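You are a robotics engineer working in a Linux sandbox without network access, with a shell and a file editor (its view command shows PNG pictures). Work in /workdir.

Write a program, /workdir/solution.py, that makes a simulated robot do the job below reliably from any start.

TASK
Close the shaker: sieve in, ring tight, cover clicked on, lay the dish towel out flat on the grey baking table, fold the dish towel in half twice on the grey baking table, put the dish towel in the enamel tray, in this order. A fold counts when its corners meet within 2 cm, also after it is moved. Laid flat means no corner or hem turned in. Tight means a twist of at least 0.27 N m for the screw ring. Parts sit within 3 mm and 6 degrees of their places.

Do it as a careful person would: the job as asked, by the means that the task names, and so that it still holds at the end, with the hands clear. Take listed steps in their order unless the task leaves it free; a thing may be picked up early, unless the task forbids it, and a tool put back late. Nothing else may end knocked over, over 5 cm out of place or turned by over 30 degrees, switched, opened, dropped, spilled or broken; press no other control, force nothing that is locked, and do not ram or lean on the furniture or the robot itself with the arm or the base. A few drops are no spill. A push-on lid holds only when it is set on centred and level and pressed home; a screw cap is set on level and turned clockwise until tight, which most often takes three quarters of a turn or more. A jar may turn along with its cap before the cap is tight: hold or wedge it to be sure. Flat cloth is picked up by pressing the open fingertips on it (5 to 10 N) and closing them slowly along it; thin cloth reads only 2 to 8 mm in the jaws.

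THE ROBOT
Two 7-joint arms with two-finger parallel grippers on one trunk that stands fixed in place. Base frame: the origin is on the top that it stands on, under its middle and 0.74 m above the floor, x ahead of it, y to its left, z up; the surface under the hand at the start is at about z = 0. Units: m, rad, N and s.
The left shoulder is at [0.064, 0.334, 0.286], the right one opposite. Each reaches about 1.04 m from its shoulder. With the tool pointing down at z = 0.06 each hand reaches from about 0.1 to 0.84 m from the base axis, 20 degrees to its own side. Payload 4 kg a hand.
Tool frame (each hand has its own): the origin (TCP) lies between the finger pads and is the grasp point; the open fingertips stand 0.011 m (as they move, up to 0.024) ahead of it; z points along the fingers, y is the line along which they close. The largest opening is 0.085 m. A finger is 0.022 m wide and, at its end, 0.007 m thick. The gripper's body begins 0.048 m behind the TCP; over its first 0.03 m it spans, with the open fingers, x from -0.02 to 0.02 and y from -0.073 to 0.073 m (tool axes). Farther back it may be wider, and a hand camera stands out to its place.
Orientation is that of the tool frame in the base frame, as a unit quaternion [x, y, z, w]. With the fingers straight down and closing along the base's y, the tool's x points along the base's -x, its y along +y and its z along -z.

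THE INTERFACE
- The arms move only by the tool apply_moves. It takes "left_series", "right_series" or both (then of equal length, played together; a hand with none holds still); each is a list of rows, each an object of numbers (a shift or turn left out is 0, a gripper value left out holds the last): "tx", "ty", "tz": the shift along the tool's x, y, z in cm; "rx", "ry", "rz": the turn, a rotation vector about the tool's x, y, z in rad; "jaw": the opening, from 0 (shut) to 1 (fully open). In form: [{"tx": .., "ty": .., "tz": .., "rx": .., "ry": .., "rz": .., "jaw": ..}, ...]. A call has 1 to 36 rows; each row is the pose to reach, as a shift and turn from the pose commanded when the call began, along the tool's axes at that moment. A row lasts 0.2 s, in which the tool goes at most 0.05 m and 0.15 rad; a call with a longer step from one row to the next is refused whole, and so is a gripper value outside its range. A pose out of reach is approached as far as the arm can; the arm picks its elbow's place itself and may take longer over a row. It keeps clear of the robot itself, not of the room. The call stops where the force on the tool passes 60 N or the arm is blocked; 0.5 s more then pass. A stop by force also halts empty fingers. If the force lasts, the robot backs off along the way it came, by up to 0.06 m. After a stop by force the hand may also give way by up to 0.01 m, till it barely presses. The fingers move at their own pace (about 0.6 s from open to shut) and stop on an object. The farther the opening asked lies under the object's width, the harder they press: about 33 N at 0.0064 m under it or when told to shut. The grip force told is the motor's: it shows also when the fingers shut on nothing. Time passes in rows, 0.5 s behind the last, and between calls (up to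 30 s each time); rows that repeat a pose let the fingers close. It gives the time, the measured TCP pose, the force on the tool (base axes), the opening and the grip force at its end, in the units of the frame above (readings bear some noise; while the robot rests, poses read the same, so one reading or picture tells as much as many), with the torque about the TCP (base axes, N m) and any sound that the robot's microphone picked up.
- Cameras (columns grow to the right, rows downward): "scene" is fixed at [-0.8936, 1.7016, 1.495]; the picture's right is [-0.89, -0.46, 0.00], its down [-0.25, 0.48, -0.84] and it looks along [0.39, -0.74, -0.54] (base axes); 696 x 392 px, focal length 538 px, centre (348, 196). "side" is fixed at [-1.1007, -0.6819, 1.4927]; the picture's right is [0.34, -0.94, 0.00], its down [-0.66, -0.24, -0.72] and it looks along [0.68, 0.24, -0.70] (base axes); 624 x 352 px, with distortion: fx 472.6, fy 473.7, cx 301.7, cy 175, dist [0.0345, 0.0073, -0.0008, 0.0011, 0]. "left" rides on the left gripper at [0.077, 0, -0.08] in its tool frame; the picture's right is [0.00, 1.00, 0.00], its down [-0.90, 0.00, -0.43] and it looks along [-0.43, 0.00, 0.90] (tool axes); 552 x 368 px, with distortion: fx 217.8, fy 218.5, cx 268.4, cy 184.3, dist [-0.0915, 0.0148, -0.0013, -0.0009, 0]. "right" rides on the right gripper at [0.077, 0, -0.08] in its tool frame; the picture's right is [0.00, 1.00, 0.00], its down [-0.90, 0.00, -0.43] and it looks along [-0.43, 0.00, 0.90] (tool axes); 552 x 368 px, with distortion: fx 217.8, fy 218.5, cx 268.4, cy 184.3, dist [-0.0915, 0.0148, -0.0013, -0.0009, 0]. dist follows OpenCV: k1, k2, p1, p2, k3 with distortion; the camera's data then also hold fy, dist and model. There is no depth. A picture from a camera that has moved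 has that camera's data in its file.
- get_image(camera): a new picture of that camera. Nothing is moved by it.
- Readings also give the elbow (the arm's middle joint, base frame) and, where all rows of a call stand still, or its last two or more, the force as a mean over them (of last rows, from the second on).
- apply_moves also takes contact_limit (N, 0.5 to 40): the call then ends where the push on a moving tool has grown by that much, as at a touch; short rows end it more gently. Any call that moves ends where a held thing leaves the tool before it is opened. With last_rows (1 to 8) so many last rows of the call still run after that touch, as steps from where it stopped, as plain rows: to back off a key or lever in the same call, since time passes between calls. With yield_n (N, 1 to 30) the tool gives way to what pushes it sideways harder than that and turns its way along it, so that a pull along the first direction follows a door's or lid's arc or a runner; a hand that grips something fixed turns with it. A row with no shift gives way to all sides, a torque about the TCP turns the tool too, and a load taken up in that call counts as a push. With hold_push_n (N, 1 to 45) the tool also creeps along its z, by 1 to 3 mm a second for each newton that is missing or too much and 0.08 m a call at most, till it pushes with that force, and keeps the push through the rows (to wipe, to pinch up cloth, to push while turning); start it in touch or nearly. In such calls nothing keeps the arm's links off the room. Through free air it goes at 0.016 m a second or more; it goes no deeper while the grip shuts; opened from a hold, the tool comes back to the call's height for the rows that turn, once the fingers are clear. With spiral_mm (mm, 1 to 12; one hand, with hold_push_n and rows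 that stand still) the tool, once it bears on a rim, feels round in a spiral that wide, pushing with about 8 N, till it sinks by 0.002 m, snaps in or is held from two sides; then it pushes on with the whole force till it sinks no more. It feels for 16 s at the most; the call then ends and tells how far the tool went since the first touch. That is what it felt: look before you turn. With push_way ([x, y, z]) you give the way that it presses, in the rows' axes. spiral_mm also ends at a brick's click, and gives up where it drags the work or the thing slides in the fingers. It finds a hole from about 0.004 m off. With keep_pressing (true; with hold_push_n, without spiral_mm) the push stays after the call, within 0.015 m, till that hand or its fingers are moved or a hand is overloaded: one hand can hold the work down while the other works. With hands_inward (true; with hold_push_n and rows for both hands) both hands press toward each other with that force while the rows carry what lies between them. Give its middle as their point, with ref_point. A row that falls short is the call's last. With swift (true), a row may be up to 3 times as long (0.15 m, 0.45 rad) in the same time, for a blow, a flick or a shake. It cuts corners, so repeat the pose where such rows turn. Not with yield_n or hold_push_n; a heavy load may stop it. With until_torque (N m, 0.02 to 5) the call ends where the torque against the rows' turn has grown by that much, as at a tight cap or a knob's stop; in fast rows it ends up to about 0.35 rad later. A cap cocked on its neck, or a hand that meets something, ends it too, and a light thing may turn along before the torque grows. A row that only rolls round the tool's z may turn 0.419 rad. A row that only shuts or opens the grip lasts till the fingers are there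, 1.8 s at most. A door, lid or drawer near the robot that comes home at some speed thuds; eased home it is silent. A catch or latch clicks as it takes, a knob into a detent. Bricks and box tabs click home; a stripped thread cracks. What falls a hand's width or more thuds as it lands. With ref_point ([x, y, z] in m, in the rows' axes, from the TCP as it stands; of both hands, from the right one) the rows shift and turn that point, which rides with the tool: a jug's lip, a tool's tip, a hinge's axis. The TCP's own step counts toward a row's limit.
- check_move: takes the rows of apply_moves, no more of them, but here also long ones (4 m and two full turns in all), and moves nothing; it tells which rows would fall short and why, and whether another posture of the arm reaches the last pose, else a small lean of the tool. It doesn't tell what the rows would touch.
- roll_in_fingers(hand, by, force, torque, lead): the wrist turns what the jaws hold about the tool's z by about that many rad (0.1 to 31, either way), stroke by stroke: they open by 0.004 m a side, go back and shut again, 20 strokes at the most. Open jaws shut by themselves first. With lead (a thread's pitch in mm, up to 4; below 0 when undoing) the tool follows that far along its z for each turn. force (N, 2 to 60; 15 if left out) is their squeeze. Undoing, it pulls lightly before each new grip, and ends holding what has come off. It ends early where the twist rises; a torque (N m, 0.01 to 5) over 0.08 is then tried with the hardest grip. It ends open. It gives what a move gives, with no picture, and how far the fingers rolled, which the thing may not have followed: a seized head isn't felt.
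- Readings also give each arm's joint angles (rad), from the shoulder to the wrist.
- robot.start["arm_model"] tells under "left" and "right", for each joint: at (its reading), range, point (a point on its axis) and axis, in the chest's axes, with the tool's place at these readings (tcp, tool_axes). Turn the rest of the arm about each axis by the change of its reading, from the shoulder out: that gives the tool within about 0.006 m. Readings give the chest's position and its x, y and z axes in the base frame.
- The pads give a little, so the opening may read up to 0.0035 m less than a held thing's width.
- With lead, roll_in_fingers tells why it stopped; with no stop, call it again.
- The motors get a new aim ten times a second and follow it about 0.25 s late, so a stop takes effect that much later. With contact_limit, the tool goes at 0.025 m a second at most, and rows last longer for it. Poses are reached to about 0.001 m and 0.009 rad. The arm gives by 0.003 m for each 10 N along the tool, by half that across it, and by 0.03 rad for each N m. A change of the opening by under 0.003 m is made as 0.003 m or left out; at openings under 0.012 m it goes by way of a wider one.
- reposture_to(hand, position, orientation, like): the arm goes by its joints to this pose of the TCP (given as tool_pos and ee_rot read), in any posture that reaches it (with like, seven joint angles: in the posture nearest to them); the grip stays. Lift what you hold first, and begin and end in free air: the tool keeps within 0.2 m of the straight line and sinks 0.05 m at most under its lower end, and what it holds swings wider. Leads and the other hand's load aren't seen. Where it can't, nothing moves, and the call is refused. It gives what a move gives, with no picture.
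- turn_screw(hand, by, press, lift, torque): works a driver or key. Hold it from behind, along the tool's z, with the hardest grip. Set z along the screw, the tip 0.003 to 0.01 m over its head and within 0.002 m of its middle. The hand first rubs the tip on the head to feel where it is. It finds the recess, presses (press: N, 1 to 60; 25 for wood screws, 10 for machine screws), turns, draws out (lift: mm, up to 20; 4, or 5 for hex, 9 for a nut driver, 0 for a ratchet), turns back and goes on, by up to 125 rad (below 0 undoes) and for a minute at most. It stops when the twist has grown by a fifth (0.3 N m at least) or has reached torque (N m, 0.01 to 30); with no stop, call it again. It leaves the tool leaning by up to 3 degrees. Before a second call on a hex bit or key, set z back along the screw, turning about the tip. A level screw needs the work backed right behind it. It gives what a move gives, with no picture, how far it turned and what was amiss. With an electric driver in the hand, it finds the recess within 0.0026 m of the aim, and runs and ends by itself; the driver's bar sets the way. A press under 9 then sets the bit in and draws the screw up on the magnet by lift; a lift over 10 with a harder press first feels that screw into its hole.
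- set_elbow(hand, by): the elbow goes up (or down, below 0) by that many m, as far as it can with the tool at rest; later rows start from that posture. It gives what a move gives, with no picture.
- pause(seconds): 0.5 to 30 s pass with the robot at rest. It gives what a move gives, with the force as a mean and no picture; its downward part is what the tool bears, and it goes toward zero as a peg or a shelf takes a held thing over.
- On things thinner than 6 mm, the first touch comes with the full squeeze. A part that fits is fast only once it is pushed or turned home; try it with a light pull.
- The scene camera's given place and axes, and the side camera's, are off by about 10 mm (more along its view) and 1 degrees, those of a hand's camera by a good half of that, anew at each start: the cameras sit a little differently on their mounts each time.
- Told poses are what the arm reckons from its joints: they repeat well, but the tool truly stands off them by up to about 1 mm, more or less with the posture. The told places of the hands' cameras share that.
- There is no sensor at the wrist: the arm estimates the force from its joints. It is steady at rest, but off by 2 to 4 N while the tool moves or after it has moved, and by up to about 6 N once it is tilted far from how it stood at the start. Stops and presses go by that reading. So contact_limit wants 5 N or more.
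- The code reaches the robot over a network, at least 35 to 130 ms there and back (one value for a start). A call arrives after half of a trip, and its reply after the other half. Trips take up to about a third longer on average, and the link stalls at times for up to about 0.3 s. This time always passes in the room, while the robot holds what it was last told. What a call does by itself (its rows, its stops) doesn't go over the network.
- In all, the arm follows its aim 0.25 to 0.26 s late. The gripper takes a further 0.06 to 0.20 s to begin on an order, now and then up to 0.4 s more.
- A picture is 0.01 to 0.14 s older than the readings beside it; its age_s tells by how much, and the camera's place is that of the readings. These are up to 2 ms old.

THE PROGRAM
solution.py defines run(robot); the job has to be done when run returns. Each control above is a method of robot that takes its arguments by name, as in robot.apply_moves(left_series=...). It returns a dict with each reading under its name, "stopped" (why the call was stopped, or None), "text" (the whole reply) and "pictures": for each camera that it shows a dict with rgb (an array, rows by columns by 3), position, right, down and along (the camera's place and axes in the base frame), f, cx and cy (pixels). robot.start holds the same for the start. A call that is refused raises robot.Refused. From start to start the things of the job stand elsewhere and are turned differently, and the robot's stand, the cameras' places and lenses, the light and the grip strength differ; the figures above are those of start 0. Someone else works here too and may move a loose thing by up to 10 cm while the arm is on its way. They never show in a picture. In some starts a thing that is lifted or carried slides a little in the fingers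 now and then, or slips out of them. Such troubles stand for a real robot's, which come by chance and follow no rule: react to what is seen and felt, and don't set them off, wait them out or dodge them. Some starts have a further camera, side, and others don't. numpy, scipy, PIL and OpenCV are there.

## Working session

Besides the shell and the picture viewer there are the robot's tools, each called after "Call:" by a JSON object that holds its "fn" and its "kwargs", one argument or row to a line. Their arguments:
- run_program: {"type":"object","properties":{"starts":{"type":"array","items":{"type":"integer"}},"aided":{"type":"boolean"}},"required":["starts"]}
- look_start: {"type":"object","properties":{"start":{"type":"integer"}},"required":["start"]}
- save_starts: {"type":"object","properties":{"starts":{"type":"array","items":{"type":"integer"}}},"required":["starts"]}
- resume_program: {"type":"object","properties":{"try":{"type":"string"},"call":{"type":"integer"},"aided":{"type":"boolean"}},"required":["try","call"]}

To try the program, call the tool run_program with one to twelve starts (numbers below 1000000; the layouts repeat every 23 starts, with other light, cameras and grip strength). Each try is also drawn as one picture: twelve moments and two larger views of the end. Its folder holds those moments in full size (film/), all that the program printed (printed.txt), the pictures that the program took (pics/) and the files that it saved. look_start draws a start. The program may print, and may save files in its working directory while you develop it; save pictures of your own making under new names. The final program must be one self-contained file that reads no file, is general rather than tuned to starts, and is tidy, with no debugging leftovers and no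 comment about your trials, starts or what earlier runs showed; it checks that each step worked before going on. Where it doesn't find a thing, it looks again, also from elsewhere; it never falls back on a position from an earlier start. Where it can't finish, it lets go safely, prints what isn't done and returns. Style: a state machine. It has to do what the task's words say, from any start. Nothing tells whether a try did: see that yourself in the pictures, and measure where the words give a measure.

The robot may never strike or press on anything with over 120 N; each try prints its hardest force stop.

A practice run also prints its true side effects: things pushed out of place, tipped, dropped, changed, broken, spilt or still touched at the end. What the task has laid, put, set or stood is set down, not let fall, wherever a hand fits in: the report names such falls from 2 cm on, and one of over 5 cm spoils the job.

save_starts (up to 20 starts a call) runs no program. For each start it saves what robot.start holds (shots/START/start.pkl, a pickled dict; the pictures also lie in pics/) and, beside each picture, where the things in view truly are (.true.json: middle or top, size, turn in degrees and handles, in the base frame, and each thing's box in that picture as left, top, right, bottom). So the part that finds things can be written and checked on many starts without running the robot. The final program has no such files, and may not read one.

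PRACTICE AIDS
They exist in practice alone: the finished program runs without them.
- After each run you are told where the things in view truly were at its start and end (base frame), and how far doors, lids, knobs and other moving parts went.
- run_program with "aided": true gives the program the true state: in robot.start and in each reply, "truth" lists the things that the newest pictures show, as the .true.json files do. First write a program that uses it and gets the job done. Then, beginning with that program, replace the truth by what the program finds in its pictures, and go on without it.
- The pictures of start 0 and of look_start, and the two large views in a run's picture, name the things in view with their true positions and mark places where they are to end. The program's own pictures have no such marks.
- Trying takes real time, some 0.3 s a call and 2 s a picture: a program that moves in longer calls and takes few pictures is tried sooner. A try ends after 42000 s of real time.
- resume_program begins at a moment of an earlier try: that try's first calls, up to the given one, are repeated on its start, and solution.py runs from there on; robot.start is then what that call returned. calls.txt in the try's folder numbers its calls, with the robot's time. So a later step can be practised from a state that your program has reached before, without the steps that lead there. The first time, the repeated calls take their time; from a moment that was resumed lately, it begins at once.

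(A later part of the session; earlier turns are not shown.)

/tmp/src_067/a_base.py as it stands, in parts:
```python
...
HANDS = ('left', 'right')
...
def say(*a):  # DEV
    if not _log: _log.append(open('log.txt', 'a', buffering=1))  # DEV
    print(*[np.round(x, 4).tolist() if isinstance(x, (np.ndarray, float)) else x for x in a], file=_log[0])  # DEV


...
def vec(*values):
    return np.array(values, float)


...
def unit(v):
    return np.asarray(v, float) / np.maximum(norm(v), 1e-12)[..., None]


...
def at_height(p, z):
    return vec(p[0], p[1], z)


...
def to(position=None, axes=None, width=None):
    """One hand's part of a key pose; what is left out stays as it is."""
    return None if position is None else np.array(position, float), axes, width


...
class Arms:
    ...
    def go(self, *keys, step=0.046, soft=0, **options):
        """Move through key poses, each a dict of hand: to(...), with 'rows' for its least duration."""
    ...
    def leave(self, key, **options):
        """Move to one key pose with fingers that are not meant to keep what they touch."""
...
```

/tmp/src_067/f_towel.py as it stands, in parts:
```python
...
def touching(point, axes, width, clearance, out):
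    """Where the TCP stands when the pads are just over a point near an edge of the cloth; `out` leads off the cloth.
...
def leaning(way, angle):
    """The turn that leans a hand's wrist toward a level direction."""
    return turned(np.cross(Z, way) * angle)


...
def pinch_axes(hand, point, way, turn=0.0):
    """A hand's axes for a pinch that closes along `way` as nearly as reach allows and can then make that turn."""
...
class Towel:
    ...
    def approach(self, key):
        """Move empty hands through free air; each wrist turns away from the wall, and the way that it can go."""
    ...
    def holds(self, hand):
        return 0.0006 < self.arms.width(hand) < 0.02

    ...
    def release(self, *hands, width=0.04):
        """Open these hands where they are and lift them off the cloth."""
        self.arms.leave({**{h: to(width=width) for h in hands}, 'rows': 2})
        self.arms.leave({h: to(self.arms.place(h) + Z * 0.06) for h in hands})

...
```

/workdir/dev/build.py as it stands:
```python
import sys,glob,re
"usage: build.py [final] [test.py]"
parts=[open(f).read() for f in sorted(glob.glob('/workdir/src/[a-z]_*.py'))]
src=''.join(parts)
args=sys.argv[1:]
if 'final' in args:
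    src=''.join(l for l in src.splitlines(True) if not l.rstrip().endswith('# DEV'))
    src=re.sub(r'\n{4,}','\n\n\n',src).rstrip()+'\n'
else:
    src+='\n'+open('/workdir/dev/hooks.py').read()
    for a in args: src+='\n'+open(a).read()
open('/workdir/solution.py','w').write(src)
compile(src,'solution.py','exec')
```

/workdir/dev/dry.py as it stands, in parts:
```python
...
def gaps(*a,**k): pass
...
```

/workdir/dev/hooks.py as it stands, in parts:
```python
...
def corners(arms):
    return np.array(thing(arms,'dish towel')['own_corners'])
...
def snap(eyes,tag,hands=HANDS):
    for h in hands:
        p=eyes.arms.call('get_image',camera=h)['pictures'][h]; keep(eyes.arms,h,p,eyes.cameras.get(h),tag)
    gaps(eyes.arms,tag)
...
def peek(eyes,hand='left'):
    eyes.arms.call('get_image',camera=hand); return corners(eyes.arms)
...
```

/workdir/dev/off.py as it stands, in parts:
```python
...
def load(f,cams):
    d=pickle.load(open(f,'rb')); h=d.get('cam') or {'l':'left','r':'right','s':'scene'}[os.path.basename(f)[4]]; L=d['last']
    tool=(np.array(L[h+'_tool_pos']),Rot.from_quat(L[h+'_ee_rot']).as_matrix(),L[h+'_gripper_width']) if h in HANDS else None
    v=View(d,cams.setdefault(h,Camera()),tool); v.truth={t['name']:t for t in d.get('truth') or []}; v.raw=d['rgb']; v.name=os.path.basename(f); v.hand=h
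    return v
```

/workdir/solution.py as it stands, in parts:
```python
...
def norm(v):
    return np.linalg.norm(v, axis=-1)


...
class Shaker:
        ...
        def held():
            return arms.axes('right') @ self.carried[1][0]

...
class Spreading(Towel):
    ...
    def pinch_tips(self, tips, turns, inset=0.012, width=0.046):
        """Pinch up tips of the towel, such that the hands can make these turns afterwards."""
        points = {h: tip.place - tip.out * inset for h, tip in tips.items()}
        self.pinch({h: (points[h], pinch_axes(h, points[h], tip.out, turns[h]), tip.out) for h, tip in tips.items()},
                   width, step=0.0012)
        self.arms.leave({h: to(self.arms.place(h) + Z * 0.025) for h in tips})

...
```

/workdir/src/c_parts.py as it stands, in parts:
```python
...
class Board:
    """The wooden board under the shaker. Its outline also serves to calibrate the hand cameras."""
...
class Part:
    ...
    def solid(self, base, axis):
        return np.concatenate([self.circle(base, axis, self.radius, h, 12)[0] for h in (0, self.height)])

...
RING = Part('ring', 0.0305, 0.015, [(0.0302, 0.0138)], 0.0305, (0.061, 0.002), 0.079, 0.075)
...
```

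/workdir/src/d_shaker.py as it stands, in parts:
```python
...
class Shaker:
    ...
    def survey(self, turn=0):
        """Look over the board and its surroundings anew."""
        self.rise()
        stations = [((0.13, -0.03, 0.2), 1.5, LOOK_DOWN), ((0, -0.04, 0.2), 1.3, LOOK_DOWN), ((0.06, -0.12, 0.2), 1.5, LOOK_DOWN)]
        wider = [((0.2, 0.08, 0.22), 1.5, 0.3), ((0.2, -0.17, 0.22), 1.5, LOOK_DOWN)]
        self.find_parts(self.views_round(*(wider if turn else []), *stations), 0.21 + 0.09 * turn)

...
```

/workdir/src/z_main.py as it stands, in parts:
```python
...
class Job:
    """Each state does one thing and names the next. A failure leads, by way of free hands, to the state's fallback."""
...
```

```bash
cd /workdir; cat dev/mont.py | head -20; ls runs/068_start8/*shut* runs/068_start9/*shut*; python3 dev/mont.py v/a.png 3 0.83 runs/068_start8/p299lshut.png runs/068_start8/p300rshut.png runs/068_start8/p537rshut.png runs/068_start9/p309lshut.png runs/068_start9/p310rshut.png runs/068_start9/p464lshut.png
```

```text
import sys,cv2,numpy as np,os
def mont(files,out,cols=2,scale=1.0,crop=None):
    ims=[]
    for f in files:
        im=cv2.imread(f) if isinstance(f,str) else f
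        if crop: im=im[crop[1]:crop[3],crop[0]:crop[2]]
        im=cv2.resize(im,None,fx=scale,fy=scale,interpolation=cv2.INTER_CUBIC if scale>1 else cv2.INTER_AREA)
        if isinstance(f,str): cv2.putText(im,os.path.basename(os.path.dirname(f))[-12:]+'/'+os.path.basename(f)[:-4],(4,14),0,0.45,(0,255,255),1)
        ims.append(im)
    H=max(i.shape[0] for i in ims);W=max(i.shape[1] for i in ims)
    rows=(len(ims)+cols-1)//cols
    o=np.zeros((H*rows,W*cols,3),np.uint8)
    for k,i in enumerate(ims):
        o[(k//cols)*H:(k//cols)*H+i.shape[0],(k%cols)*W:(k%cols)*W+i.shape[1]]=i
    cv2.imwrite(out,o)
if __name__=='__main__':
    mont(sys.argv[4:],sys.argv[1],int(sys.argv[2]),float(sys.argv[3]))
runs/068_start8/p172rshut.png
runs/068_start8/p179rshut.png
runs/068_start8/p189lshut.png
runs/068_start8/p201rshut.png
runs/068_start8/p219lshut.png
runs/068_start8/p220rshut.png
runs/068_start8/p252lshut.png
runs/068_start8/p253rshut.png
runs/068_start8/p282lshut.png
runs/068_start8/p283rshut.png
runs/068_start8/p299lshut.png
runs/068_start8/p300rshut.png
runs/068_start8/p316lshut.png
runs/068_start8/p326rshut.png
runs/068_start8/p338lshut.png
runs/068_start8/p356lshut.png
runs/068_start8/p357rshut.png
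runs/068_start8/p392lshut.png
runs/068_start8/p393rshut.png
runs/068_start8/p423lshut.png
runs/068_start8/p424rshut.png
runs/068_start8/p451lshut.png
runs/068_start8/p452rshut.png
runs/068_start8/p479lshut.png
runs/068_start8/p480rshut.png
runs/068_start8/p519lshut.png
runs/068_start8/p520rshut.png
runs/068_start8/p536lshut.png
runs/068_start8/p537rshut.png
runs/068_start8/p553lshut.png
runs/068_start8/p563rshut.png
runs/068_start8/p575lshut.png
runs/068_start8/p593lshut.png
runs/068_start8/p603rshut.png
runs/068_start8/p615lshut.png
runs/068_start8/p633lshut.png
runs/068_start8/p634rshut.png
runs/068_start9/p146rshut.png
runs/068_start9/p156lshut.png
runs/068_start9/p168rshut.png
runs/068_start9/p185lshut.png
runs/068_start9/p186rshut.png
runs/068_start9/p208lshut.png
runs/068_start9/p209rshut.png
runs/068_start9/p239lshut.png
runs/068_start9/p240rshut.png
runs/068_start9/p261lshut.png
runs/068_start9/p262rshut.png
runs/068_start9/p292lshut.png
runs/068_start9/p293rshut.png
runs/068_start9/p309lshut.png
runs/068_start9/p310rshut.png
runs/068_start9/p326lshut.png
runs/068_start9/p336rshut.png
runs/068_start9/p348lshut.png
runs/068_start9/p360rshut.png
runs/068_start9/p372lshut.png
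runs/068_start9/p390lshut.png
runs/068_start9/p391rshut.png
runs/068_start9/p409lshut.png
runs/068_start9/p410rshut.png
runs/068_start9/p443lshut.png
runs/068_start9/p444rshut.png
runs/068_start9/p464lshut.png
runs/068_start9/p465rshut.png
runs/068_start9/p481rshut.png
runs/068_start9/p491lshut.png
runs/068_start9/p510lshut.png
runs/068_start9/p511rshut.png
runs/068_start9/p549lshut.png
runs/068_start9/p550rshut.png
runs/068_start9/p571lshut.png
runs/068_start9/p572rshut.png
runs/068_start9/p592lshut.png
runs/068_start9/p602rshut.png
runs/068_start9/p614lshut.png
```

View /workdir/v/a.png

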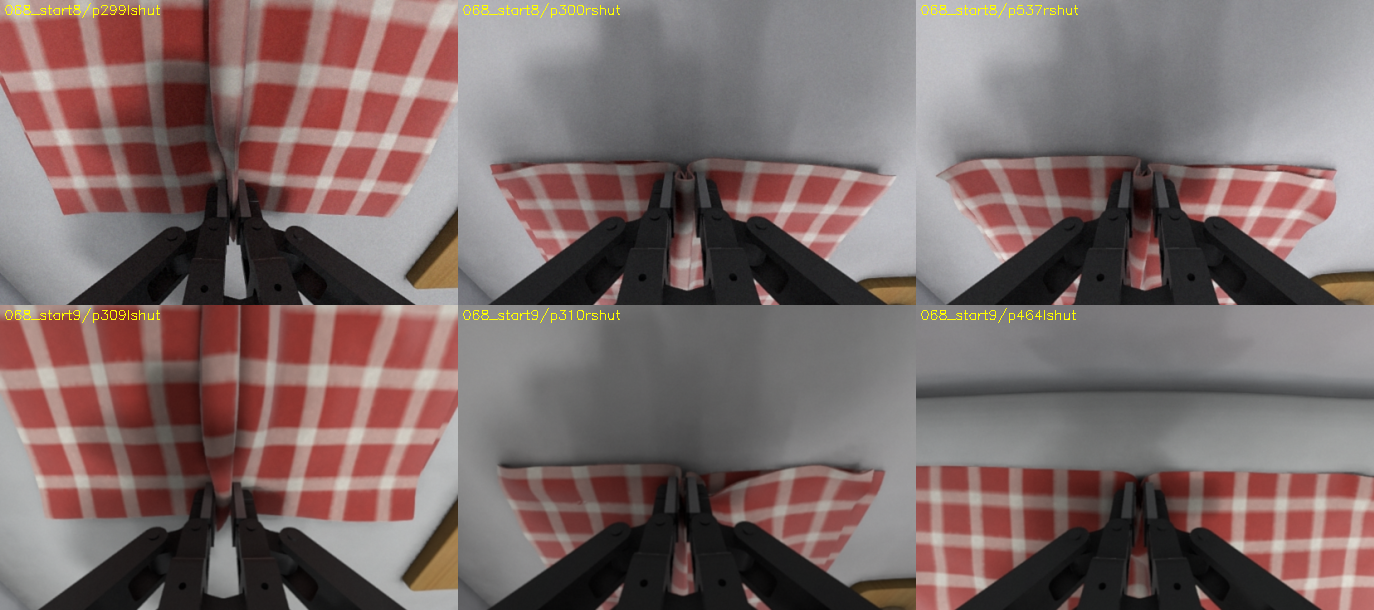

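```bash
cd /workdir; cat > dev/spreads.py <<'E'
import re,glob,sys,numpy as np
def pts(l): return np.array([[int(x) for x in m] for m in re.findall(r'\((-?\d+) (-?\d+) (-?\d+)\)',l)])
def rect(l): return np.array(eval(l[5:l.index(' sides')]))
def state(c,R,i):
    if R is None: return '   ?   '
    d=np.linalg.norm(R-c[i,:2],axis=1); return '%2d/%2d  '%(d.min(),c[i,2]) if d.min()<70 else '   ?   '
for f in sorted(glob.glob('runs/0[4-9]*/log.txt')):
    if int(f[5:8])<int(sys.argv[1]): continue
    L=open(f).read().split('\n')
    try: src=open(f.replace('log.txt','solution.py')).read()
    except: src=''
    par=re.findall(r'def pinch_tips.*',src)
    print(f,par[0][30:] if par else '')
    c=R=None
    for k,l in enumerate(L):
        if l.startswith('GAPS survey') and 'unseen' not in l: c=pts(l)
        if l.startswith('STATE inspect call'): R=None
        if l.startswith('RECT'): R=rect(l)
        if l.startswith('spread ') and c is not None:
            try:
                j=next(j for j in range(k,len(L)) if L[j].startswith('GAPS shut'))
                a=next(L[m] for m in range(j,0,-1) if ' apply ' in L[m])
                H=re.findall(r'([lr]) \[([^\]]*)\] F\[[^\]]*\] w([\d.]+) g(-?\d+)',a)
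                j2=next(j for j in range(j,len(L)) if L[j].startswith('GAPS survey'))
            except StopIteration: continue
            c2=pts(L[j2]); R2=rect(L[j2+1]) if L[j2+1].startswith('RECT') else None
            s='  way %2s '%l.split()[1][:-2]; held=[]
            for h,p,w,g in H:
                i=np.linalg.norm(c[:,:2]-np.array(eval(p))[:2]*1000,axis=1).argmin(); held.append(i)
                s+='| %s c%d %s w%s g%-2s -> %s'%(h,i,state(c,R,i),w[3:],g,state(c2,R2,i))
            s+=' || '+' '.join('c%d %s-> %s'%(i,state(c,R,i),state(c2,R2,i)) for i in range(4) if i not in held)
            print(s, 'FAIL' if any('FAILED' in x for x in L[k:j2]) else '')
E
python3 dev/spreads.py 45
```

```text
runs/045_start0/log.txt 
runs/046_start0/log.txt 
runs/047_start3/log.txt ns):
runs/047_start6/log.txt ns):
runs/048_start3/log.txt ns):
runs/048_start6/log.txt ns):
runs/049_start3/log.txt ns):
  way Tr | l c2    ?    w000 g6  ->    ?   | r c3    ?    w014 g38 ->    ?    || c0    ?   ->    ?    c1    ?   ->    ?    
  way Tr | l c1    ?    w022 g45 ->    ?   | r c0    ?    w014 g29 ->    ?    || c2    ?   ->    ?    c3    ?   ->    ?    
runs/049_start6/log.txt ns):
  way Tr | l c1    ?    w019 g39 ->    ?   | r c0    ?    w022 g42 ->    ?    || c2    ?   ->    ?    c3    ?   ->    ?    
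runs/050_start3/log.txt ns):
runs/051_start3/log.txt ns):
runs/052_start3/log.txt ns):
runs/053_start3/log.txt ns, inset=0.009, width=0.038):
  way -1 | l c1    ?    w014 g15 ->    ?   | r c0    ?    w014 g16 ->    ?    || c2    ?   ->    ?    c3    ?   ->    ?    
runs/054_start3/log.txt ns, inset=0.009, width=0.038):
runs/055_start3/log.txt ns, inset=0.009, width=0.038):
runs/056_start3/log.txt ns, inset=0.009, width=0.038):
  way  1 | l c1    ?    w011 g44 ->    ?   | r c0    ?    w014 g44 ->    ?    || c2    ?   ->    ?    c3    ?   ->    ?    
runs/057_start3/log.txt ns, inset=0.009, width=0.038):
  way  1 | l c2    ?    w011 g45 ->    ?   | r c3    ?    w022 g33 ->    ?    || c0    ?   ->    ?    c1    ?   ->    ?    FAIL
  way -1 | l c2    ?    w022 g13 ->  3/12  | r c3    ?    w025 g44 -> 36/ 1   || c0    ?   ->  2/12   c1    ?   ->  7/ 1   
  way  1 | l c1  7/ 1   w022 g45 ->  8/ 8  | r c0  2/12   w022 g36 ->  4/ 9   || c2  3/12  ->  3/ 7   c3 36/ 1  -> 24/ 1   
runs/057_start6/log.txt ns, inset=0.009, width=0.038):
  way  1 | l c2    ?    w019 g41 ->    ?   | r c0    ?    w033 g41 ->    ?    || c1    ?   ->    ?    c3    ?   ->    ?    
  way -1 | l c2    ?    w019 g20 ->  1/ 7  | r c3    ?    w022 g28 -> 34/ 1   || c0    ?   ->  3/ 1   c1    ?   ->  2/ 1   
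  way  1 | l c1  2/ 1   w185 g0  ->  5/ 1  | r c0  3/ 1   w181 g0  ->  3/ 1   || c2  1/ 7  ->  1/ 7   c3 34/ 1  -> 41/ 1   FAIL
runs/058_start6/log.txt ns, inset=0.009, width=0.038):
  way -1 | l c1  1/ 8   w015 g23 ->  6/ 1  | r c0  3/ 1   w019 g14 ->  5/ 1   || c2  2/ 2  ->  6/ 4   c3 54/ 1  -> 40/30   
runs/059_start6/log.txt ns, inset=0.009, width=0.038):
runs/060_start6/log.txt ns, inset=0.009, width=0.038):
runs/061_start6/log.txt ns, inset=0.009, width=0.038):
  way -1 | l c2  5/ 4   w015 g13 -> 50/ 2  | r c3  5/21   w019 g8  -> 52/ 1   || c0  7/ 2  ->    ?    c1  7/ 1  -> 30/ 1   FAIL
runs/062_start6/log.txt ns, inset=0.009, width=0.038):
  way -1 | l c2  5/ 4   w019 g12 -> 22/ 1  | r c3  5/21   w019 g10 ->    ?    || c0  6/ 2  -> 36/ 2   c1  7/ 1  ->    ?    FAIL
runs/063_start6/log.txt ns, inset=0.009, width=0.038):
  way -1 | l c2  5/ 4   w033 g6  ->  3/14  | r c3  5/21   w019 g11 ->  5/ 1   || c0  7/ 2  ->  5/ 4   c1  7/ 1  ->  5/ 1   
  way  1 | l c2  3/14   w019 g17 ->  4/ 1  | r c3  5/ 1   w030 g11 -> 34/19   || c0  5/ 4  ->  3/ 2   c1  5/ 1  ->  6/ 1   
  way  1 | l c1  6/ 1   w022 g17 -> 12/16  | r c0  3/ 2   w033 g5  -> 11/17   || c2  4/ 1  ->  2/ 9   c3 34/19  -> 44/ 1   
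  way -1 | l c1 12/16   w030 g18 -> 21/ 1  | r c0 11/17   w015 g31 -> 33/ 7   || c2  2/ 9  ->  4/ 1   c3 44/ 1  -> 29/24   
  way -1 | l c2  4/ 1   w022 g17 -> 10/12  | r c3 29/24   w063 g20 -> 16/ 1   || c0 33/ 7  ->  5/ 1   c1 21/ 1  -> 16/16   
  way -1 | l c1 16/16   w033 g18 -> 17/ 1  | r c0  5/ 1   w022 g18 -> 15/16   || c2 10/12  ->  8/ 1   c3 16/ 1  -> 11/15   
runs/064_start6/log.txt ns, inset=0.009, width=0.038):
runs/065_start6/log.txt ns, inset=0.009, width=0.038):
runs/066_start6/log.txt ns, inset=0.009, width=0.038):
runs/067_start4/log.txt ns, inset=0.012, width=0.046):
runs/067_start8/log.txt ns, inset=0.012, width=0.046):
runs/067_start9/log.txt ns, inset=0.012, width=0.046):
runs/068_start4/log.txt ns, inset=0.012, width=0.046):
  way  1 | l c1    ?    w024 g35 -> 38/11  | r c0    ?    w083 g4  ->  5/ 1   || c2    ?   ->  7/ 1   c3    ?   ->  8/12   
  way -1 | l c1 14/22   w024 g30 ->  5/ 1  | r c0  5/ 1   w019 g26 -> 11/14   || c2  7/ 1  ->  3/ 1   c3  9/12  -> 21/ 1   
  way  1 | l c1  5/ 1   w029 g13 -> 27/16  | r c0  8/14   w019 g11 ->  6/ 1   || c2  3/ 1  ->  5/ 1   c3 22/ 1  ->  8/12   
  way -1 | l c1 12/20   w029 g27 -> 13/ 2  | r c0  5/ 1   w024 g25 ->  5/11   || c2  5/ 1  ->  2/ 1   c3  8/12  -> 21/ 1   
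  way  1 | l c1  3/ 1   w024 g26 -> 27/14  | r c0  6/11   w035 g8  ->  8/ 1   || c2  3/ 1  ->  5/ 1   c3 21/ 1  -> 10/11   
  way -1 | l c1 11/22   w029 g13 -> 10/ 1  | r c0  7/ 1   w019 g32 ->  8/ 4   || c2  6/ 1  ->  2/ 1   c3  9/11  -> 20/ 1   
  way  1 | l c1  4/ 1   w024 g25 -> 26/14  | r c0  8/ 4   w029 g8  ->  5/ 1   || c2  2/ 1  ->  4/ 1   c3 22/ 1  ->  9/12   
  way -1 | l c1 12/23   w024 g29 -> 12/ 1  | r c0  3/ 1   w035 g5  ->  6/11   || c2  5/ 1  ->  3/ 1   c3 10/12  -> 21/ 1   
  way  1 | l c1  2/ 1   w029 g16 -> 31/14  | r c0  7/ 9   w029 g16 ->  2/ 1   || c2  3/ 1  ->  5/ 1   c3 22/ 1  ->  9/12   
  way -1 | l c1 14/23   w029 g17 ->  9/ 1  | r c0  1/ 1   w019 g32 -> 10/18   || c2  5/ 1  ->  2/ 1   c3 10/12  -> 20/ 1   
  way  1 | l c1  4/ 1   w024 g31 -> 29/13  | r c0 10/18   w019 g12 ->  7/ 1   || c2  2/ 1  ->  5/ 1   c3 22/ 1  -> 10/12   
runs/068_start8/log.txt ns, inset=0.012, width=0.046):
  way  1 | l c1    ?    w025 g20 -> 26/17  | r c0    ?    w028 g14 -> 12/11   || c2    ?   ->  2/ 1   c3    ?   ->  3/ 1   
  way -1 | l c1 11/20   w025 g26 -> 12/ 1  | r c0 11/11   w020 g27 ->  2/ 2   || c2  2/ 1  ->  2/ 1   c3  1/ 1  ->  2/11   
  way  1 | l c1    ?    w025 g32 -> 24/14  | r c0    ?    w028 g14 -> 10/20   || c2    ?   ->  9/20   c3    ?   -> 21/ 1   
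  way -1 | l c1 11/19   w028 g23 -> 17/ 3  | r c0  9/20   w020 g35 -> 11/ 3   || c2  9/20  ->  2/ 1   c3 21/ 1  -> 21/15   
  way -1 | l c2  4/ 1   w020 g20 ->  1/ 7  | r c3 21/15   w025 g30 -> 21/ 1   || c0 12/ 1  ->  7/ 4   c1  3/ 1  ->  5/14   
  way -1 | l c1  5/14   w028 g28 -> 13/ 3  | r c0  5/ 4   w020 g20 ->  4/ 5   || c2  1/ 7  ->  1/ 6   c3 24/ 1  -> 19/17   
  way  1 | l c1  3/ 1   w025 g34 -> 30/15  | r c0  5/ 1   w025 g14 ->  1/16   || c2  1/ 6  ->  1/ 3   c3 20/17  -> 13/ 1   
runs/068_start9/log.txt ns, inset=0.012, width=0.046):
  way  1 | l c2    ?    w021 g29 ->  3/ 1  | r c3    ?    w025 g34 -> 12/11   || c0    ?   ->  7/11   c1    ?   ->  5/ 1   
  way -1 | l c2  3/ 1   w021 g35 ->  4/11  | r c3 12/11   w021 g41 ->  6/ 4   || c0  7/11  ->  8/ 1   c1  5/ 1  ->  5/ 1   
  way  1 | l c2  1/10   w021 g20 ->  5/ 1  | r c3  5/ 4   w021 g39 -> 11/13   || c0  6/ 1  ->  5/ 6   c1  5/ 1  ->  3/ 1   
  way -1 | l c2  5/ 1   w021 g36 ->  3/ 4  | r c3 11/13   w025 g38 -> 14/14   || c0  5/ 6  ->  4/ 1   c1  3/ 1  ->  5/ 2   
  way  1 | l c2    ?    w015 g31 ->  5/ 1  | r c3    ?    w021 g23 ->  4/10   || c0    ?   ->  7/ 4   c1    ?   ->  5/ 1   
  way  1 | l c1  5/ 1   w025 g34 -> 36/13  | r c0  7/ 4   w015 g41 ->  3/ 1   || c2  5/ 1  ->  3/ 5   c3  4/10  ->  6/ 2   
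  way -1 | l c1 10/23   w021 g27 -> 10/ 1  | r c0  3/ 1   w021 g21 ->  7/16   || c2  3/ 5  ->  7/ 1   c3  6/ 2  ->  5/10   
  way  1 | l c1    ?    w025 g30 -> 35/16  | r c0    ?    w021 g34 -> 16/ 5   || c2    ?   ->  3/14   c3    ?   -> 12/ 1   
  way -1 | l c1 11/21   w015 g34 ->  8/ 1  | r c0 20/ 8   w025 g34 ->  5/16   || c2  3/13  ->  6/ 1   c3  4/ 3  ->  6/ 1   
```

```bash
cd /workdir; cat >> dev/hooks.py <<'E'
def restore(robot,run):
    import glob
    job=Job(robot); arms,eyes=job.arms,job.eyes
    for h in HANDS:
        d=pickle.load(open(sorted(glob.glob('/workdir/runs/%s/p*%s.pkl'%(run,h[0])))[-1],'rb'))
        eyes.cameras[h].mount,eyes.cameras[h].grey=d['mount'],d['grey']
    job.spreading,job.folding=[k(arms,eyes,Board(vec(0.135,0.16,0,0.1,0.125)),[RING.solid(vec(0.196,0.125,0.087),Z)]) for k in (Spreading,Folding)]
    return job
E
cat > dev/t.py <<'E'
def uncrease(self,hinge,out,lean):
    arms=self.arms; hand='left' if hinge[1]>0 else 'right'
    axes=pinch_axes(hand,hinge,out)
    def at(inset,height,lean=0.0,width=None,rows=1):
        tilted=leaning(out,lean)@axes
        return {hand:to(touching(hinge-out*inset,tilted,0,height,out),tilted,width),'rows':rows}
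    self.approach({hand:at(0,0.05,0,0.045)[hand]})
    snap(self.eyes,'hover',[hand])
    arms.leave(at(0,0.003))
    snap(self.eyes,'down',[hand])
    arms.leave(at(0,0.003,0,0,3))
    snap(self.eyes,'shut',[hand])
    if self.holds(hand):
        arms.go(at(0.005,0.02),at(0.04,0.04,lean/2),at(0.075,0.02,lean),at(0.08,0.006+0.007*lean,lean),step=0.015)
        snap(self.eyes,'bent',[hand])
        arms.go(at(0.05,0.035),at(0.004,0.014),step=0.015)
        snap(self.eyes,'back',[hand])
    self.release(hand,width=0.035)
    snap(self.eyes,'after',[hand])
def run(robot):
    job=restore(robot,'068_start4'); sp=job.spreading
    sp.survey()
    for i,out in ((1,unit(vec(1,1,0))),(3,unit(vec(-1,-1,0)))):
        for lean in (0,0.3):
            T=corners(job.arms)[i]; z=T[2]-0.001
            if z<0.006: break
            r=0.0216 if z>0.015 else 0.0112
            hinge=at_height(T,0)-out*max(0.002,math.sqrt(max(r*r-z*z,0)))
            if z>0.015: hinge=at_height(T,0)-out*0.008
            say('OP',i,T,hinge,lean)
            try: uncrease(sp,hinge,out,lean)
            except Failed as e:
                say('FAILED',e); sp.release('left' if hinge[1]>0 else 'right')
        sp.survey()
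E
python3 dev/build.py dev/t.py; sed -n 254,258p runs/068_start4/calls.txt
```

```text
254 470.0 s apply_moves
255 470.1 s get_image
256 470.3 s get_image
257 473.0 s apply_moves
258 474.0 s apply_moves
```

Call:
{"fn": "resume_program", "kwargs": {
  "try": "068_start4",
  "call": 256,
  "aided": true
}}

```text
start 4: the program ran to its end; ended at 527 s after 52 calls; force stops 0; side effects: none; picture: runs/069_start4/film.png
truly, at the start (base frame, m): sieve top middle [0.263, 0.23, 0.018], turned -85.0 degrees; screw ring middle [0.047, 0.229, 0.02], turned -90.0 degrees; dust cover middle [0.08, 0.115, 0.019], turned -90.0 degrees; dish towel middle [0.194, -0.237, 0.025], its own corners [[0.267, -0.345, 0.001], [0.157, -0.23, 0.001], [0.082, -0.209, 0.013], [0.257, -0.311, 0.041]], 16% lying open; grey baking table top [0.33, -0.23, 0.0], turned 90.0 degrees; towel tray top [0.133, -0.55, 0.004], turned -100.0 degrees; enamel tray middle [0.133, -0.55, 0.014], turned -100.0 degrees
truly, at the end (base frame, m): sieve top middle [0.196, 0.125, 0.101], turned -36.0 degrees; screw ring middle [0.196, 0.125, 0.094], turned 45.0 degrees; dust cover middle [0.196, 0.125, 0.108], turned -121.0 degrees; dish towel middle [0.514, 0.002, 0.001], its own corners [[0.688, -0.239, 0.001], [0.68, 0.249, 0.006], [0.339, 0.246, 0.001], [0.353, -0.242, 0.002]], 99% lying open; grey baking table top [0.33, -0.23, 0.0], turned 90.0 degrees; towel tray top [0.133, -0.55, 0.004], turned -100.0 degrees; shaker can middle [0.196, 0.125, 0.055], turned -103.0 degrees; small drying board middle [0.136, 0.161, 0.006], turned -90.0 degrees
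truly, parts that move: pink mailer left inner wall turns from 90 (shut) to 0 (open) degrees: 0 at the start, 0 to 0 on the way, 0 at the end; pink mailer left front ear turns from 90 (shut) to 0 (open) degrees: -0 at the start, -0 to -0 on the way, -0 at the end; pink mailer left outer wall turns from 90 (shut) to 0 (open) degrees: 0 at the start, 0 to 0 on the way, 0 at the end; pink mailer right outer wall turns from 90 (shut) to 0 (open) degrees: -0 at the start, -0 to -0 on the way, -0 at the end; pink mailer right front ear turns from 90 (shut) to 0 (open) degrees: -0 at the start, -0 to -0 on the way, -0 at the end; pink mailer right wall top turns from 90 (shut) to 0 (open) degrees: 0 at the start, 0 to 0 on the way, 0 at the end; pink mailer right inner wall turns from 90 (shut) to 0 (open) degrees: 0 at the start, 0 to 0 on the way, 0 at the end; pink mailer front wall turns from 90 (shut) to 0 (open) degrees: 0 at the start, 0 to 0 on the way, 0 at the end
```

```bash
cd /workdir; cut -c1-170 runs/069_start4/log.txt
```

```text
1 apply t=472.6(5) l [0.4894, 0.1807, 0.2807] F[-0.4, 0.5, 0.8] w0.0851 g0 r [0.49, -0.1793, 0.2806] F[-1.6, 0.6, 0.3] w0.0851 g0
2 pic p002l
3 pic p003r
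GAPS survey (688 -239 1) (671 234 22) (338 245 1) (359 -235 12) 01:473 32:480 03:329 12:333 02:597 13:563 0.99
OP 1 [0.671, 0.234, 0.022] [0.6653, 0.2283, 0.0] 0
4 apply t=477.9(10) l [0.5998, 0.2317, 0.0759] F[-1.1, -0.9, 2.4] w0.0451 g0
5 apply t=479.0(2) l [0.6628, 0.2315, 0.0768] F[-0.6, -0.7, 1.4] w0.0451 g0
GAPS hover (688 -239 1) (671 234 22) (338 245 1) (359 -235 12) 01:473 32:480 03:329 12:333 02:597 13:563 0.99
7 apply t=480.1(3) l [0.6634, 0.2316, 0.0299] F[-1.3, -0.7, 2.3] w0.0451 g0
GAPS down (688 -239 1) (671 234 22) (338 245 1) (359 -235 12) 01:473 32:480 03:329 12:333 02:597 13:563 0.99
9 apply t=482.5(14) l [0.6622, 0.2316, 0.0291] F[-1.4, -0.4, 1.9] w0.0016 g35
GAPS shut (688 -239 1) (665 228 24) (339 245 1) (359 -235 12) 01:468 32:480 03:329 12:327 02:596 13:555 0.99
11 apply t=485.0(21) l [0.6056, 0.1751, 0.0318] F[-0.9, -0.5, 2.0] w0.0016 g35
GAPS bent (688 -239 1) (608 172 27) (339 245 1) (359 -235 12) 01:419 32:480 03:329 12:279 02:596 13:477 0.97
13 apply t=487.5(22) l [0.6607, 0.2288, 0.0406] F[0.1, -1.4, 2.5] w0.0016 g36
GAPS back (688 -239 1) (664 226 35) (339 245 1) (359 -235 12) 01:466 32:480 03:329 12:327 02:596 13:553 0.99
15 apply t=489.0(10) l [0.6605, 0.2286, 0.0406] F[0.1, -1.4, 2.5] w0.0355 g0
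16 apply t=490.2(4) l [0.6598, 0.229, 0.1005] F[-0.4, -0.4, 1.7] w0.0355 g0
GAPS after (688 -239 1) (677 246 11) (339 245 1) (359 -235 12) 01:485 32:480 03:329 12:338 02:596 13:576 0.99
OP 1 [0.677, 0.246, 0.011] [0.6734, 0.2424, 0.0] 0.3
18 apply t=491.3(2) l [0.6, 0.2288, 0.1006] F[-0.5, 0.7, 1.3] w0.0355 g0
19 apply t=492.6(2) l [0.6002, 0.2475, 0.0762] F[-0.5, -0.8, 1.5] w0.0456 g0
20 apply t=493.8(2) l [0.6687, 0.2474, 0.0762] F[-0.3, -0.4, 2.6] w0.0456 g0
GAPS hover (688 -239 1) (677 246 11) (339 245 1) (359 -235 12) 01:485 32:480 03:329 12:338 02:596 13:576 0.99
22 apply t=495.1(4) l [0.6698, 0.2481, 0.0293] F[-0.4, -2.4, 1.1] w0.0456 g0
GAPS down (688 -239 1) (677 246 11) (339 245 1) (359 -235 12) 01:485 32:480 03:329 12:338 02:596 13:576 0.99
24 apply t=497.3(14) l [0.669, 0.2472, 0.0295] F[-0.3, -2.7, 1.5] w0.0013 g36
GAPS shut (688 -239 1) (673 243 11) (339 246 1) (359 -235 12) 01:482 32:481 03:329 12:334 02:597 13:571 1.0
26 apply t=499.8(21) l [0.6166, 0.1966, 0.0325] F[-1.3, -1.4, 3.4] w0.0013 g35
GAPS bent (688 -239 1) (617 188 15) (339 246 1) (359 -235 12) 01:433 32:481 03:329 12:284 02:597 13:495 0.98
28 apply t=502.3(19) l [0.6665, 0.2452, 0.0412] F[-0.2, 0.2, 1.7] w0.0013 g35
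GAPS back (688 -239 1) (671 240 23) (339 246 1) (359 -235 12) 01:479 32:481 03:329 12:332 02:597 13:568 0.99
30 apply t=503.8(9) l [0.6665, 0.2453, 0.0411] F[-0.1, 0.3, 1.6] w0.0352 g0
31 apply t=504.8(2) l [0.6658, 0.2451, 0.1014] F[0.4, -0.9, 0.9] w0.0352 g0
GAPS after (688 -239 1) (680 249 6) (339 246 1) (359 -235 12) 01:488 32:481 03:329 12:341 02:597 13:580 1.0
33 apply t=506.0(3) l [0.6006, 0.2455, 0.1008] F[0.3, 0.8, 2.4] w0.0352 g0
34 apply t=510.9(10) l [0.49, 0.1793, 0.2801] F[-0.3, 0.4, 0.5] w0.0851 g0 r [0.4904, -0.1798, 0.2796] F[-1.5, 0.7, 0.7] w0.0851 g0
35 pic p035l
36 pic p036r
GAPS survey (688 -239 1) (680 249 6) (339 246 1) (359 -235 12) 01:488 32:481 03:329 12:341 02:597 13:580 1.0
OP 3 [0.359, -0.235, 0.012] [0.3605, -0.2335, 0.0] 0
37 apply t=513.6(5) r [0.3603, -0.2338, 0.0731] F[-1.9, 1.3, 0.8] w0.0451 g0
GAPS hover (688 -239 1) (680 249 6) (339 246 1) (359 -235 12) 01:488 32:481 03:329 12:341 02:597 13:580 1.0
39 apply t=514.7(3) r [0.3608, -0.234, 0.0272] F[-1.3, 0.6, 1.4] w0.0451 g0
GAPS down (688 -239 1) (680 249 6) (339 246 1) (359 -235 12) 01:488 32:481 03:329 12:341 02:597 13:580 1.0
41 apply t=516.8(12) r [0.3609, -0.2335, 0.0274] F[-2.1, 0.8, 1.2] w0.0013 g36
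GAPS shut (688 -239 1) (680 249 6) (339 246 1) (361 -234 11) 01:488 32:480 03:327 12:341 02:597 13:578 0.99
43 apply t=519.4(17) r [0.4168, -0.1763, 0.0288] F[-1.9, 0.0, 0.8] w0.0013 g35
GAPS bent (688 -239 1) (680 249 6) (339 246 1) (417 -177 12) 01:488 32:430 03:278 12:341 02:597 13:500 0.98
45 apply t=521.9(19) r [0.363, -0.2311, 0.038] F[-0.2, 0.0, -0.3] w0.0013 g35
GAPS back (688 -239 1) (680 249 6) (339 246 1) (363 -231 21) 01:488 32:478 03:325 12:341 02:597 13:575 0.99
47 apply t=523.4(7) r [0.3638, -0.2309, 0.0381] F[-0.6, -0.1, 0.2] w0.0352 g0
48 apply t=524.4(2) r [0.3642, -0.2312, 0.0993] F[-1.3, -0.9, 0.7] w0.0352 g0
GAPS after (688 -239 1) (680 249 6) (339 246 1) (353 -242 2) 01:488 32:488 03:335 12:341 02:597 13:589 0.99
50 apply t=526.7(4) l [0.49, 0.1793, 0.2801] F[-0.5, 1.4, 0.9] w0.0851 g0 r [0.4906, -0.1793, 0.2785] F[-1.2, 0.6, 0.1] w0.0851 g0
51 pic p051l
52 pic p052r
GAPS survey (688 -239 1) (680 249 6) (339 246 1) (353 -242 2) 01:488 32:488 03:335 12:341 02:597 13:589 0.99
```

```bash
cd /workdir/runs/069_start4; python3 ../../dev/mont.py ../../v/a.png 3 0.83 p006lhover.png p008ldown.png p012lbent.png p021lhover.png p023ldown.png p032lafter.png p038rhover.png p040rdown.png p049rafter.png; ls ../068_start4/p25[3-6]*
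```

```text
../068_start4/p253map.png
../068_start4/p253r.pkl
../068_start4/p253r.png
../068_start4/p255l.pkl
../068_start4/p255l.png
../068_start4/p255map.png
../068_start4/p256map.png
../068_start4/p256r.pkl
../068_start4/p256r.png
```

View /workdir/v/a.png

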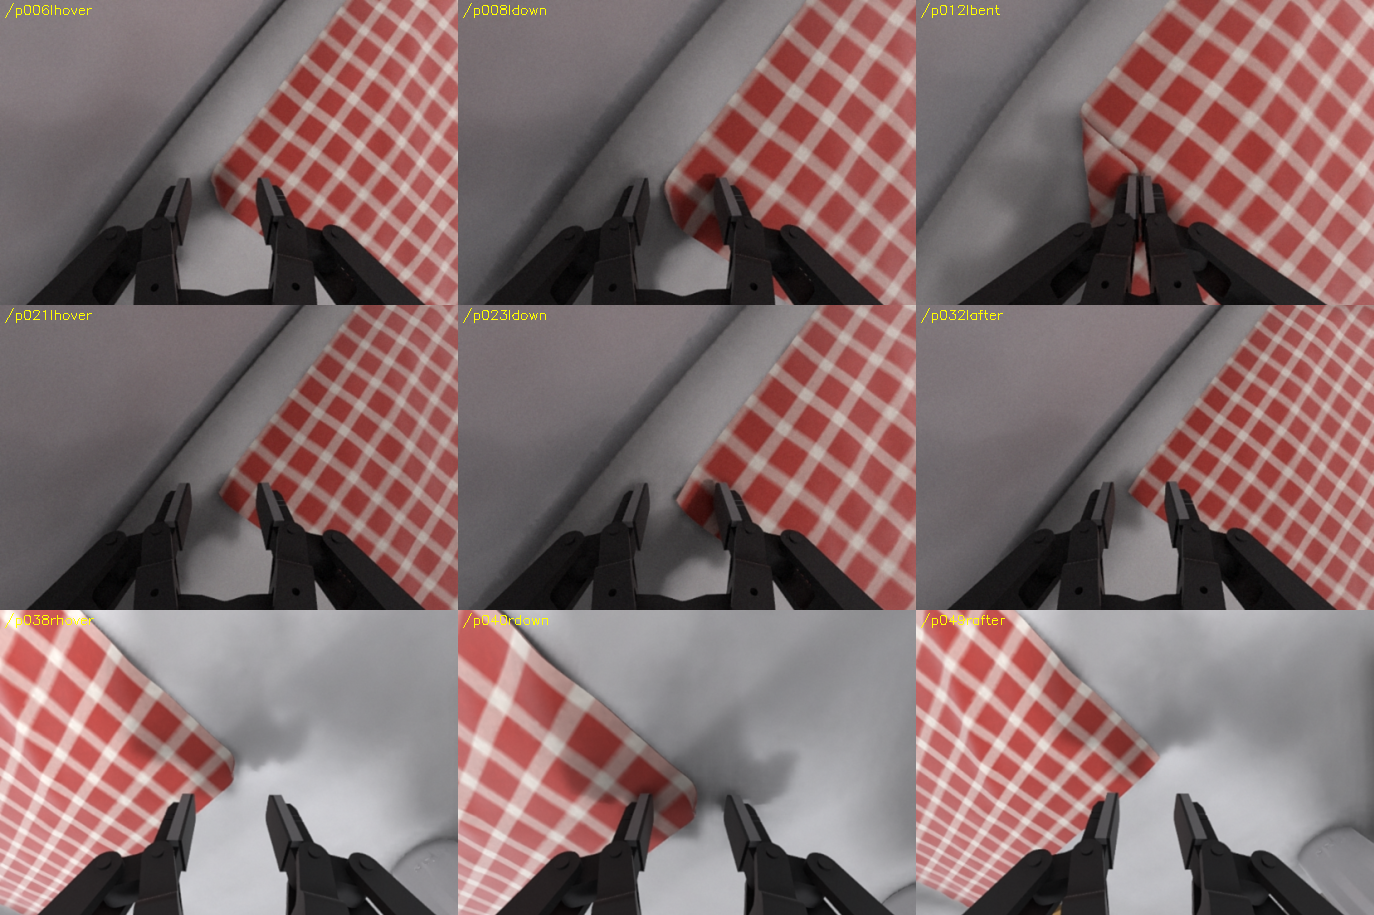

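```bash
cd /workdir; cat > dev/t.py <<'E'
def uncrease(self,spots,lean):
    arms=self.arms
    axes={h:pinch_axes(h,*spots[h]) for h in spots}
    def at(inset,height,lean=0.0,width=None,rows=1):
        key={'rows':rows}
        for h,(hinge,out) in spots.items():
            tilted=leaning(out,lean)@axes[h]
            key[h]=to(touching(hinge-out*inset,tilted,0,height,out),tilted,width)
        return key
    k=at(0,0.04,0,0.045); del k['rows']
    self.approach(k)
    arms.leave(at(0,0.003))
    arms.leave(at(0,0.003,0,0,3))
    peek(self.eyes); gaps(arms,'shut')
    hands=list(spots); held=[h for h in hands if self.holds(h)]
    if held:
        arms.go(at(0.005,0.02),at(0.04,0.04,lean/2),at(0.075,0.02,lean),at(0.08,0.006+0.007*lean,lean),step=0.02)
        arms.go(at(0.05,0.035),at(0.004,0.014),step=0.02)
    self.release(*hands,width=0.035)
    peek(self.eyes); gaps(arms,'after')
    return held
def run(robot):
    job=restore(robot,'068_start4'); sp=job.spreading
    o=unit(vec(1,1,0)); C={'left':(vec(0.680,0.249,0),o),'right':(vec(0.353,-0.242,0),-o)}
    for k in range(3):
        say('OP',INSET)
        if not uncrease(sp,{h:(c-out*INSET,out) for h,(c,out) in C.items()},0.2): break
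INSET=0.017
E
python3 dev/build.py dev/t.py
```

```text
(no output)
```

Call:
{"fn": "resume_program", "kwargs": {
  "try": "068_start4",
  "call": 256,
  "aided": true
}}

```text
start 4: the program ran to its end; ended at 513 s after 32 calls; force stops 0; side effects: none; picture: runs/070_start4/film.png
truly, at the start (base frame, m): sieve top middle [0.263, 0.23, 0.018], turned -85.0 degrees; screw ring middle [0.047, 0.229, 0.02], turned -90.0 degrees; dust cover middle [0.08, 0.115, 0.019], turned -90.0 degrees; dish towel middle [0.194, -0.237, 0.025], its own corners [[0.267, -0.345, 0.001], [0.157, -0.23, 0.001], [0.082, -0.209, 0.013], [0.257, -0.311, 0.041]], 16% lying open; grey baking table top [0.33, -0.23, 0.0], turned 90.0 degrees; towel tray top [0.133, -0.55, 0.004], turned -100.0 degrees; enamel tray middle [0.133, -0.55, 0.014], turned -100.0 degrees
truly, at the end (base frame, m): screw ring middle [0.196, 0.125, 0.094], turned 45.0 degrees; dish towel middle [0.516, 0.002, 0.001], its own corners [[0.69, -0.239, 0.001], [0.683, 0.246, 0.008], [0.344, 0.249, 0.001], [0.356, -0.24, 0.001]], 99% lying open; grey baking table top [0.33, -0.23, 0.0], turned 90.0 degrees; towel tray top [0.133, -0.55, 0.004], turned -100.0 degrees; shaker can middle [0.196, 0.125, 0.055], turned -103.0 degrees; enamel tray middle [0.133, -0.55, 0.014], turned -100.0 degrees
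truly, parts that move: pink mailer back wall turns from 90 (shut) to 0 (open) degrees: -0 at the start, -0 to -0 on the way, -0 at the end; pink mailer right outer wall turns from 90 (shut) to 0 (open) degrees: -0 at the start, -0 to -0 on the way, -0 at the end; pink mailer front wall turns from 90 (shut) to 0 (open) degrees: 0 at the start, 0 to 0 on the way, 0 at the end; pink mailer lid turns from 90 (shut) to 0 (open) degrees: -0 at the start, -0 to -0 on the way, -0 at the end; pink mailer right wall top turns from 90 (shut) to 0 (open) degrees: 0 at the start, 0 to 0 on the way, 0 at the end; pink mailer left outer wall turns from 90 (shut) to 0 (open) degrees: 0 at the start, 0 to 0 on the way, 0 at the end; pink mailer right lid wing turns from 90 (shut) to 0 (open) degrees: 0 at the start, 0 to 0 on the way, 0 at the end; pink mailer right front ear turns from 90 (shut) to 0 (open) degrees: -0 at the start, -0 to -0 on the way, -0 at the end
```

```bash
cd /workdir; grep -B1 -E "GAPS|OP|\|" runs/070_start4/log.txt | cut -c1-170 | grep -v "^--"; sed -i 's/^INSET=.*/INSET=0.011/' dev/t.py; python3 dev/build.py dev/t.py
```

```text
OP 0.017
4 apply t=479.8(16) l [0.6651, 0.2405, 0.0294] F[-0.5, 0.1, 2.4] w0.0016 g35 r [0.3657, -0.2297, 0.0279] F[-1.0, 0.4, 0.1] w0.0013 g36
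GAPS shut (689 -239 1) (666 239 21) (346 251 1) (365 -230 9) 01:478 32:481 03:324 12:320 02:598 13:557 0.98
9 apply t=486.7(5) l [0.6626, 0.2372, 0.1002] F[0.2, 0.5, 1.2] w0.0355 g0 r [0.3674, -0.2267, 0.0981] F[-0.2, 1.1, -0.7] w0.0352 g0
GAPS after (689 -239 1) (679 244 17) (346 251 1) (356 -239 3) 01:483 32:490 03:333 12:333 02:598 13:581 0.98
OP 0.017
15 apply t=494.0(17) l [0.6646, 0.2401, 0.0296] F[0.2, 0.5, 3.8] w0.0016 g35 r [0.365, -0.2304, 0.0276] F[-1.6, 0.4, -0.6] w0.0019 g36
GAPS shut (690 -239 1) (666 239 19) (344 249 1) (365 -231 2) 01:478 32:480 03:325 12:322 02:598 13:558 0.99
20 apply t=500.1(2) l [0.6627, 0.2386, 0.1001] F[-0.8, 0.4, 2.0] w0.0355 g0 r [0.3681, -0.2271, 0.0984] F[-1.1, 0.8, -1.1] w0.0347 g0
GAPS after (690 -239 1) (680 244 15) (344 249 1) (355 -239 1) 01:483 32:488 03:334 12:336 02:598 13:582 0.99
OP 0.017
26 apply t=506.7(19) l [0.6651, 0.241, 0.0294] F[1.2, 0.1, 4.1] w0.0016 g36 r [0.3659, -0.23, 0.027] F[-1.5, 1.0, 0.9] w0.0019 g35
GAPS shut (690 -239 1) (669 235 13) (344 249 1) (365 -230 1) 01:474 32:479 03:325 12:325 02:598 13:555 0.99
31 apply t=512.9(2) l [0.6625, 0.2385, 0.1006] F[-0.6, 0.6, 1.3] w0.0355 g0 r [0.368, -0.2275, 0.0985] F[-1.5, 0.1, -0.1] w0.0347 g0
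GAPS after (690 -239 1) (683 246 8) (344 249 1) (356 -240 1) 01:485 32:489 03:334 12:339 02:598 13:585 0.99
```

Call:
{"fn": "resume_program", "kwargs": {
  "try": "068_start4",
  "call": 256,
  "aided": true
}}

```text
start 4: the program ran to its end; ended at 512 s after 32 calls; force stops 0; side effects: none; picture: runs/071_start4/film.png
truly, at the start (base frame, m): sieve top middle [0.263, 0.23, 0.018], turned -85.0 degrees; screw ring middle [0.047, 0.229, 0.02], turned -90.0 degrees; dust cover middle [0.08, 0.115, 0.019], turned -90.0 degrees; dish towel middle [0.194, -0.237, 0.025], its own corners [[0.267, -0.345, 0.001], [0.157, -0.23, 0.001], [0.082, -0.209, 0.013], [0.257, -0.311, 0.041]], 16% lying open; grey baking table top [0.33, -0.23, 0.0], turned 90.0 degrees; towel tray top [0.133, -0.55, 0.004], turned -100.0 degrees; enamel tray middle [0.133, -0.55, 0.014], turned -100.0 degrees
truly, at the end (base frame, m): screw ring middle [0.196, 0.125, 0.094], turned 45.0 degrees; dish towel middle [0.514, 0.002, 0.001], its own corners [[0.688, -0.239, 0.001], [0.677, 0.245, 0.015], [0.339, 0.246, 0.001], [0.353, -0.243, 0.002]], 100% lying open; grey baking table top [0.33, -0.23, 0.0], turned 90.0 degrees; towel tray top [0.133, -0.55, 0.004], turned -100.0 degrees; shaker can middle [0.196, 0.125, 0.055], turned -103.0 degrees; enamel tray middle [0.133, -0.55, 0.014], turned -100.0 degrees
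truly, parts that move: pink mailer back wall turns from 90 (shut) to 0 (open) degrees: -0 at the start, -0 to -0 on the way, -0 at the end; pink mailer right outer wall turns from 90 (shut) to 0 (open) degrees: -0 at the start, -0 to -0 on the way, -0 at the end; pink mailer front wall turns from 90 (shut) to 0 (open) degrees: 0 at the start, 0 to 0 on the way, 0 at the end; pink mailer lid turns from 90 (shut) to 0 (open) degrees: -0 at the start, -0 to -0 on the way, -0 at the end; pink mailer right wall top turns from 90 (shut) to 0 (open) degrees: 0 at the start, 0 to 0 on the way, 0 at the end; pink mailer left outer wall turns from 90 (shut) to 0 (open) degrees: 0 at the start, 0 to 0 on the way, 0 at the end; pink mailer right front ear turns from 90 (shut) to 0 (open) degrees: -0 at the start, -0 to -0 on the way, -0 at the end; pink mailer right lid wing turns from 90 (shut) to 0 (open) degrees: 0 at the start, 0 to 0 on the way, 0 at the end
```

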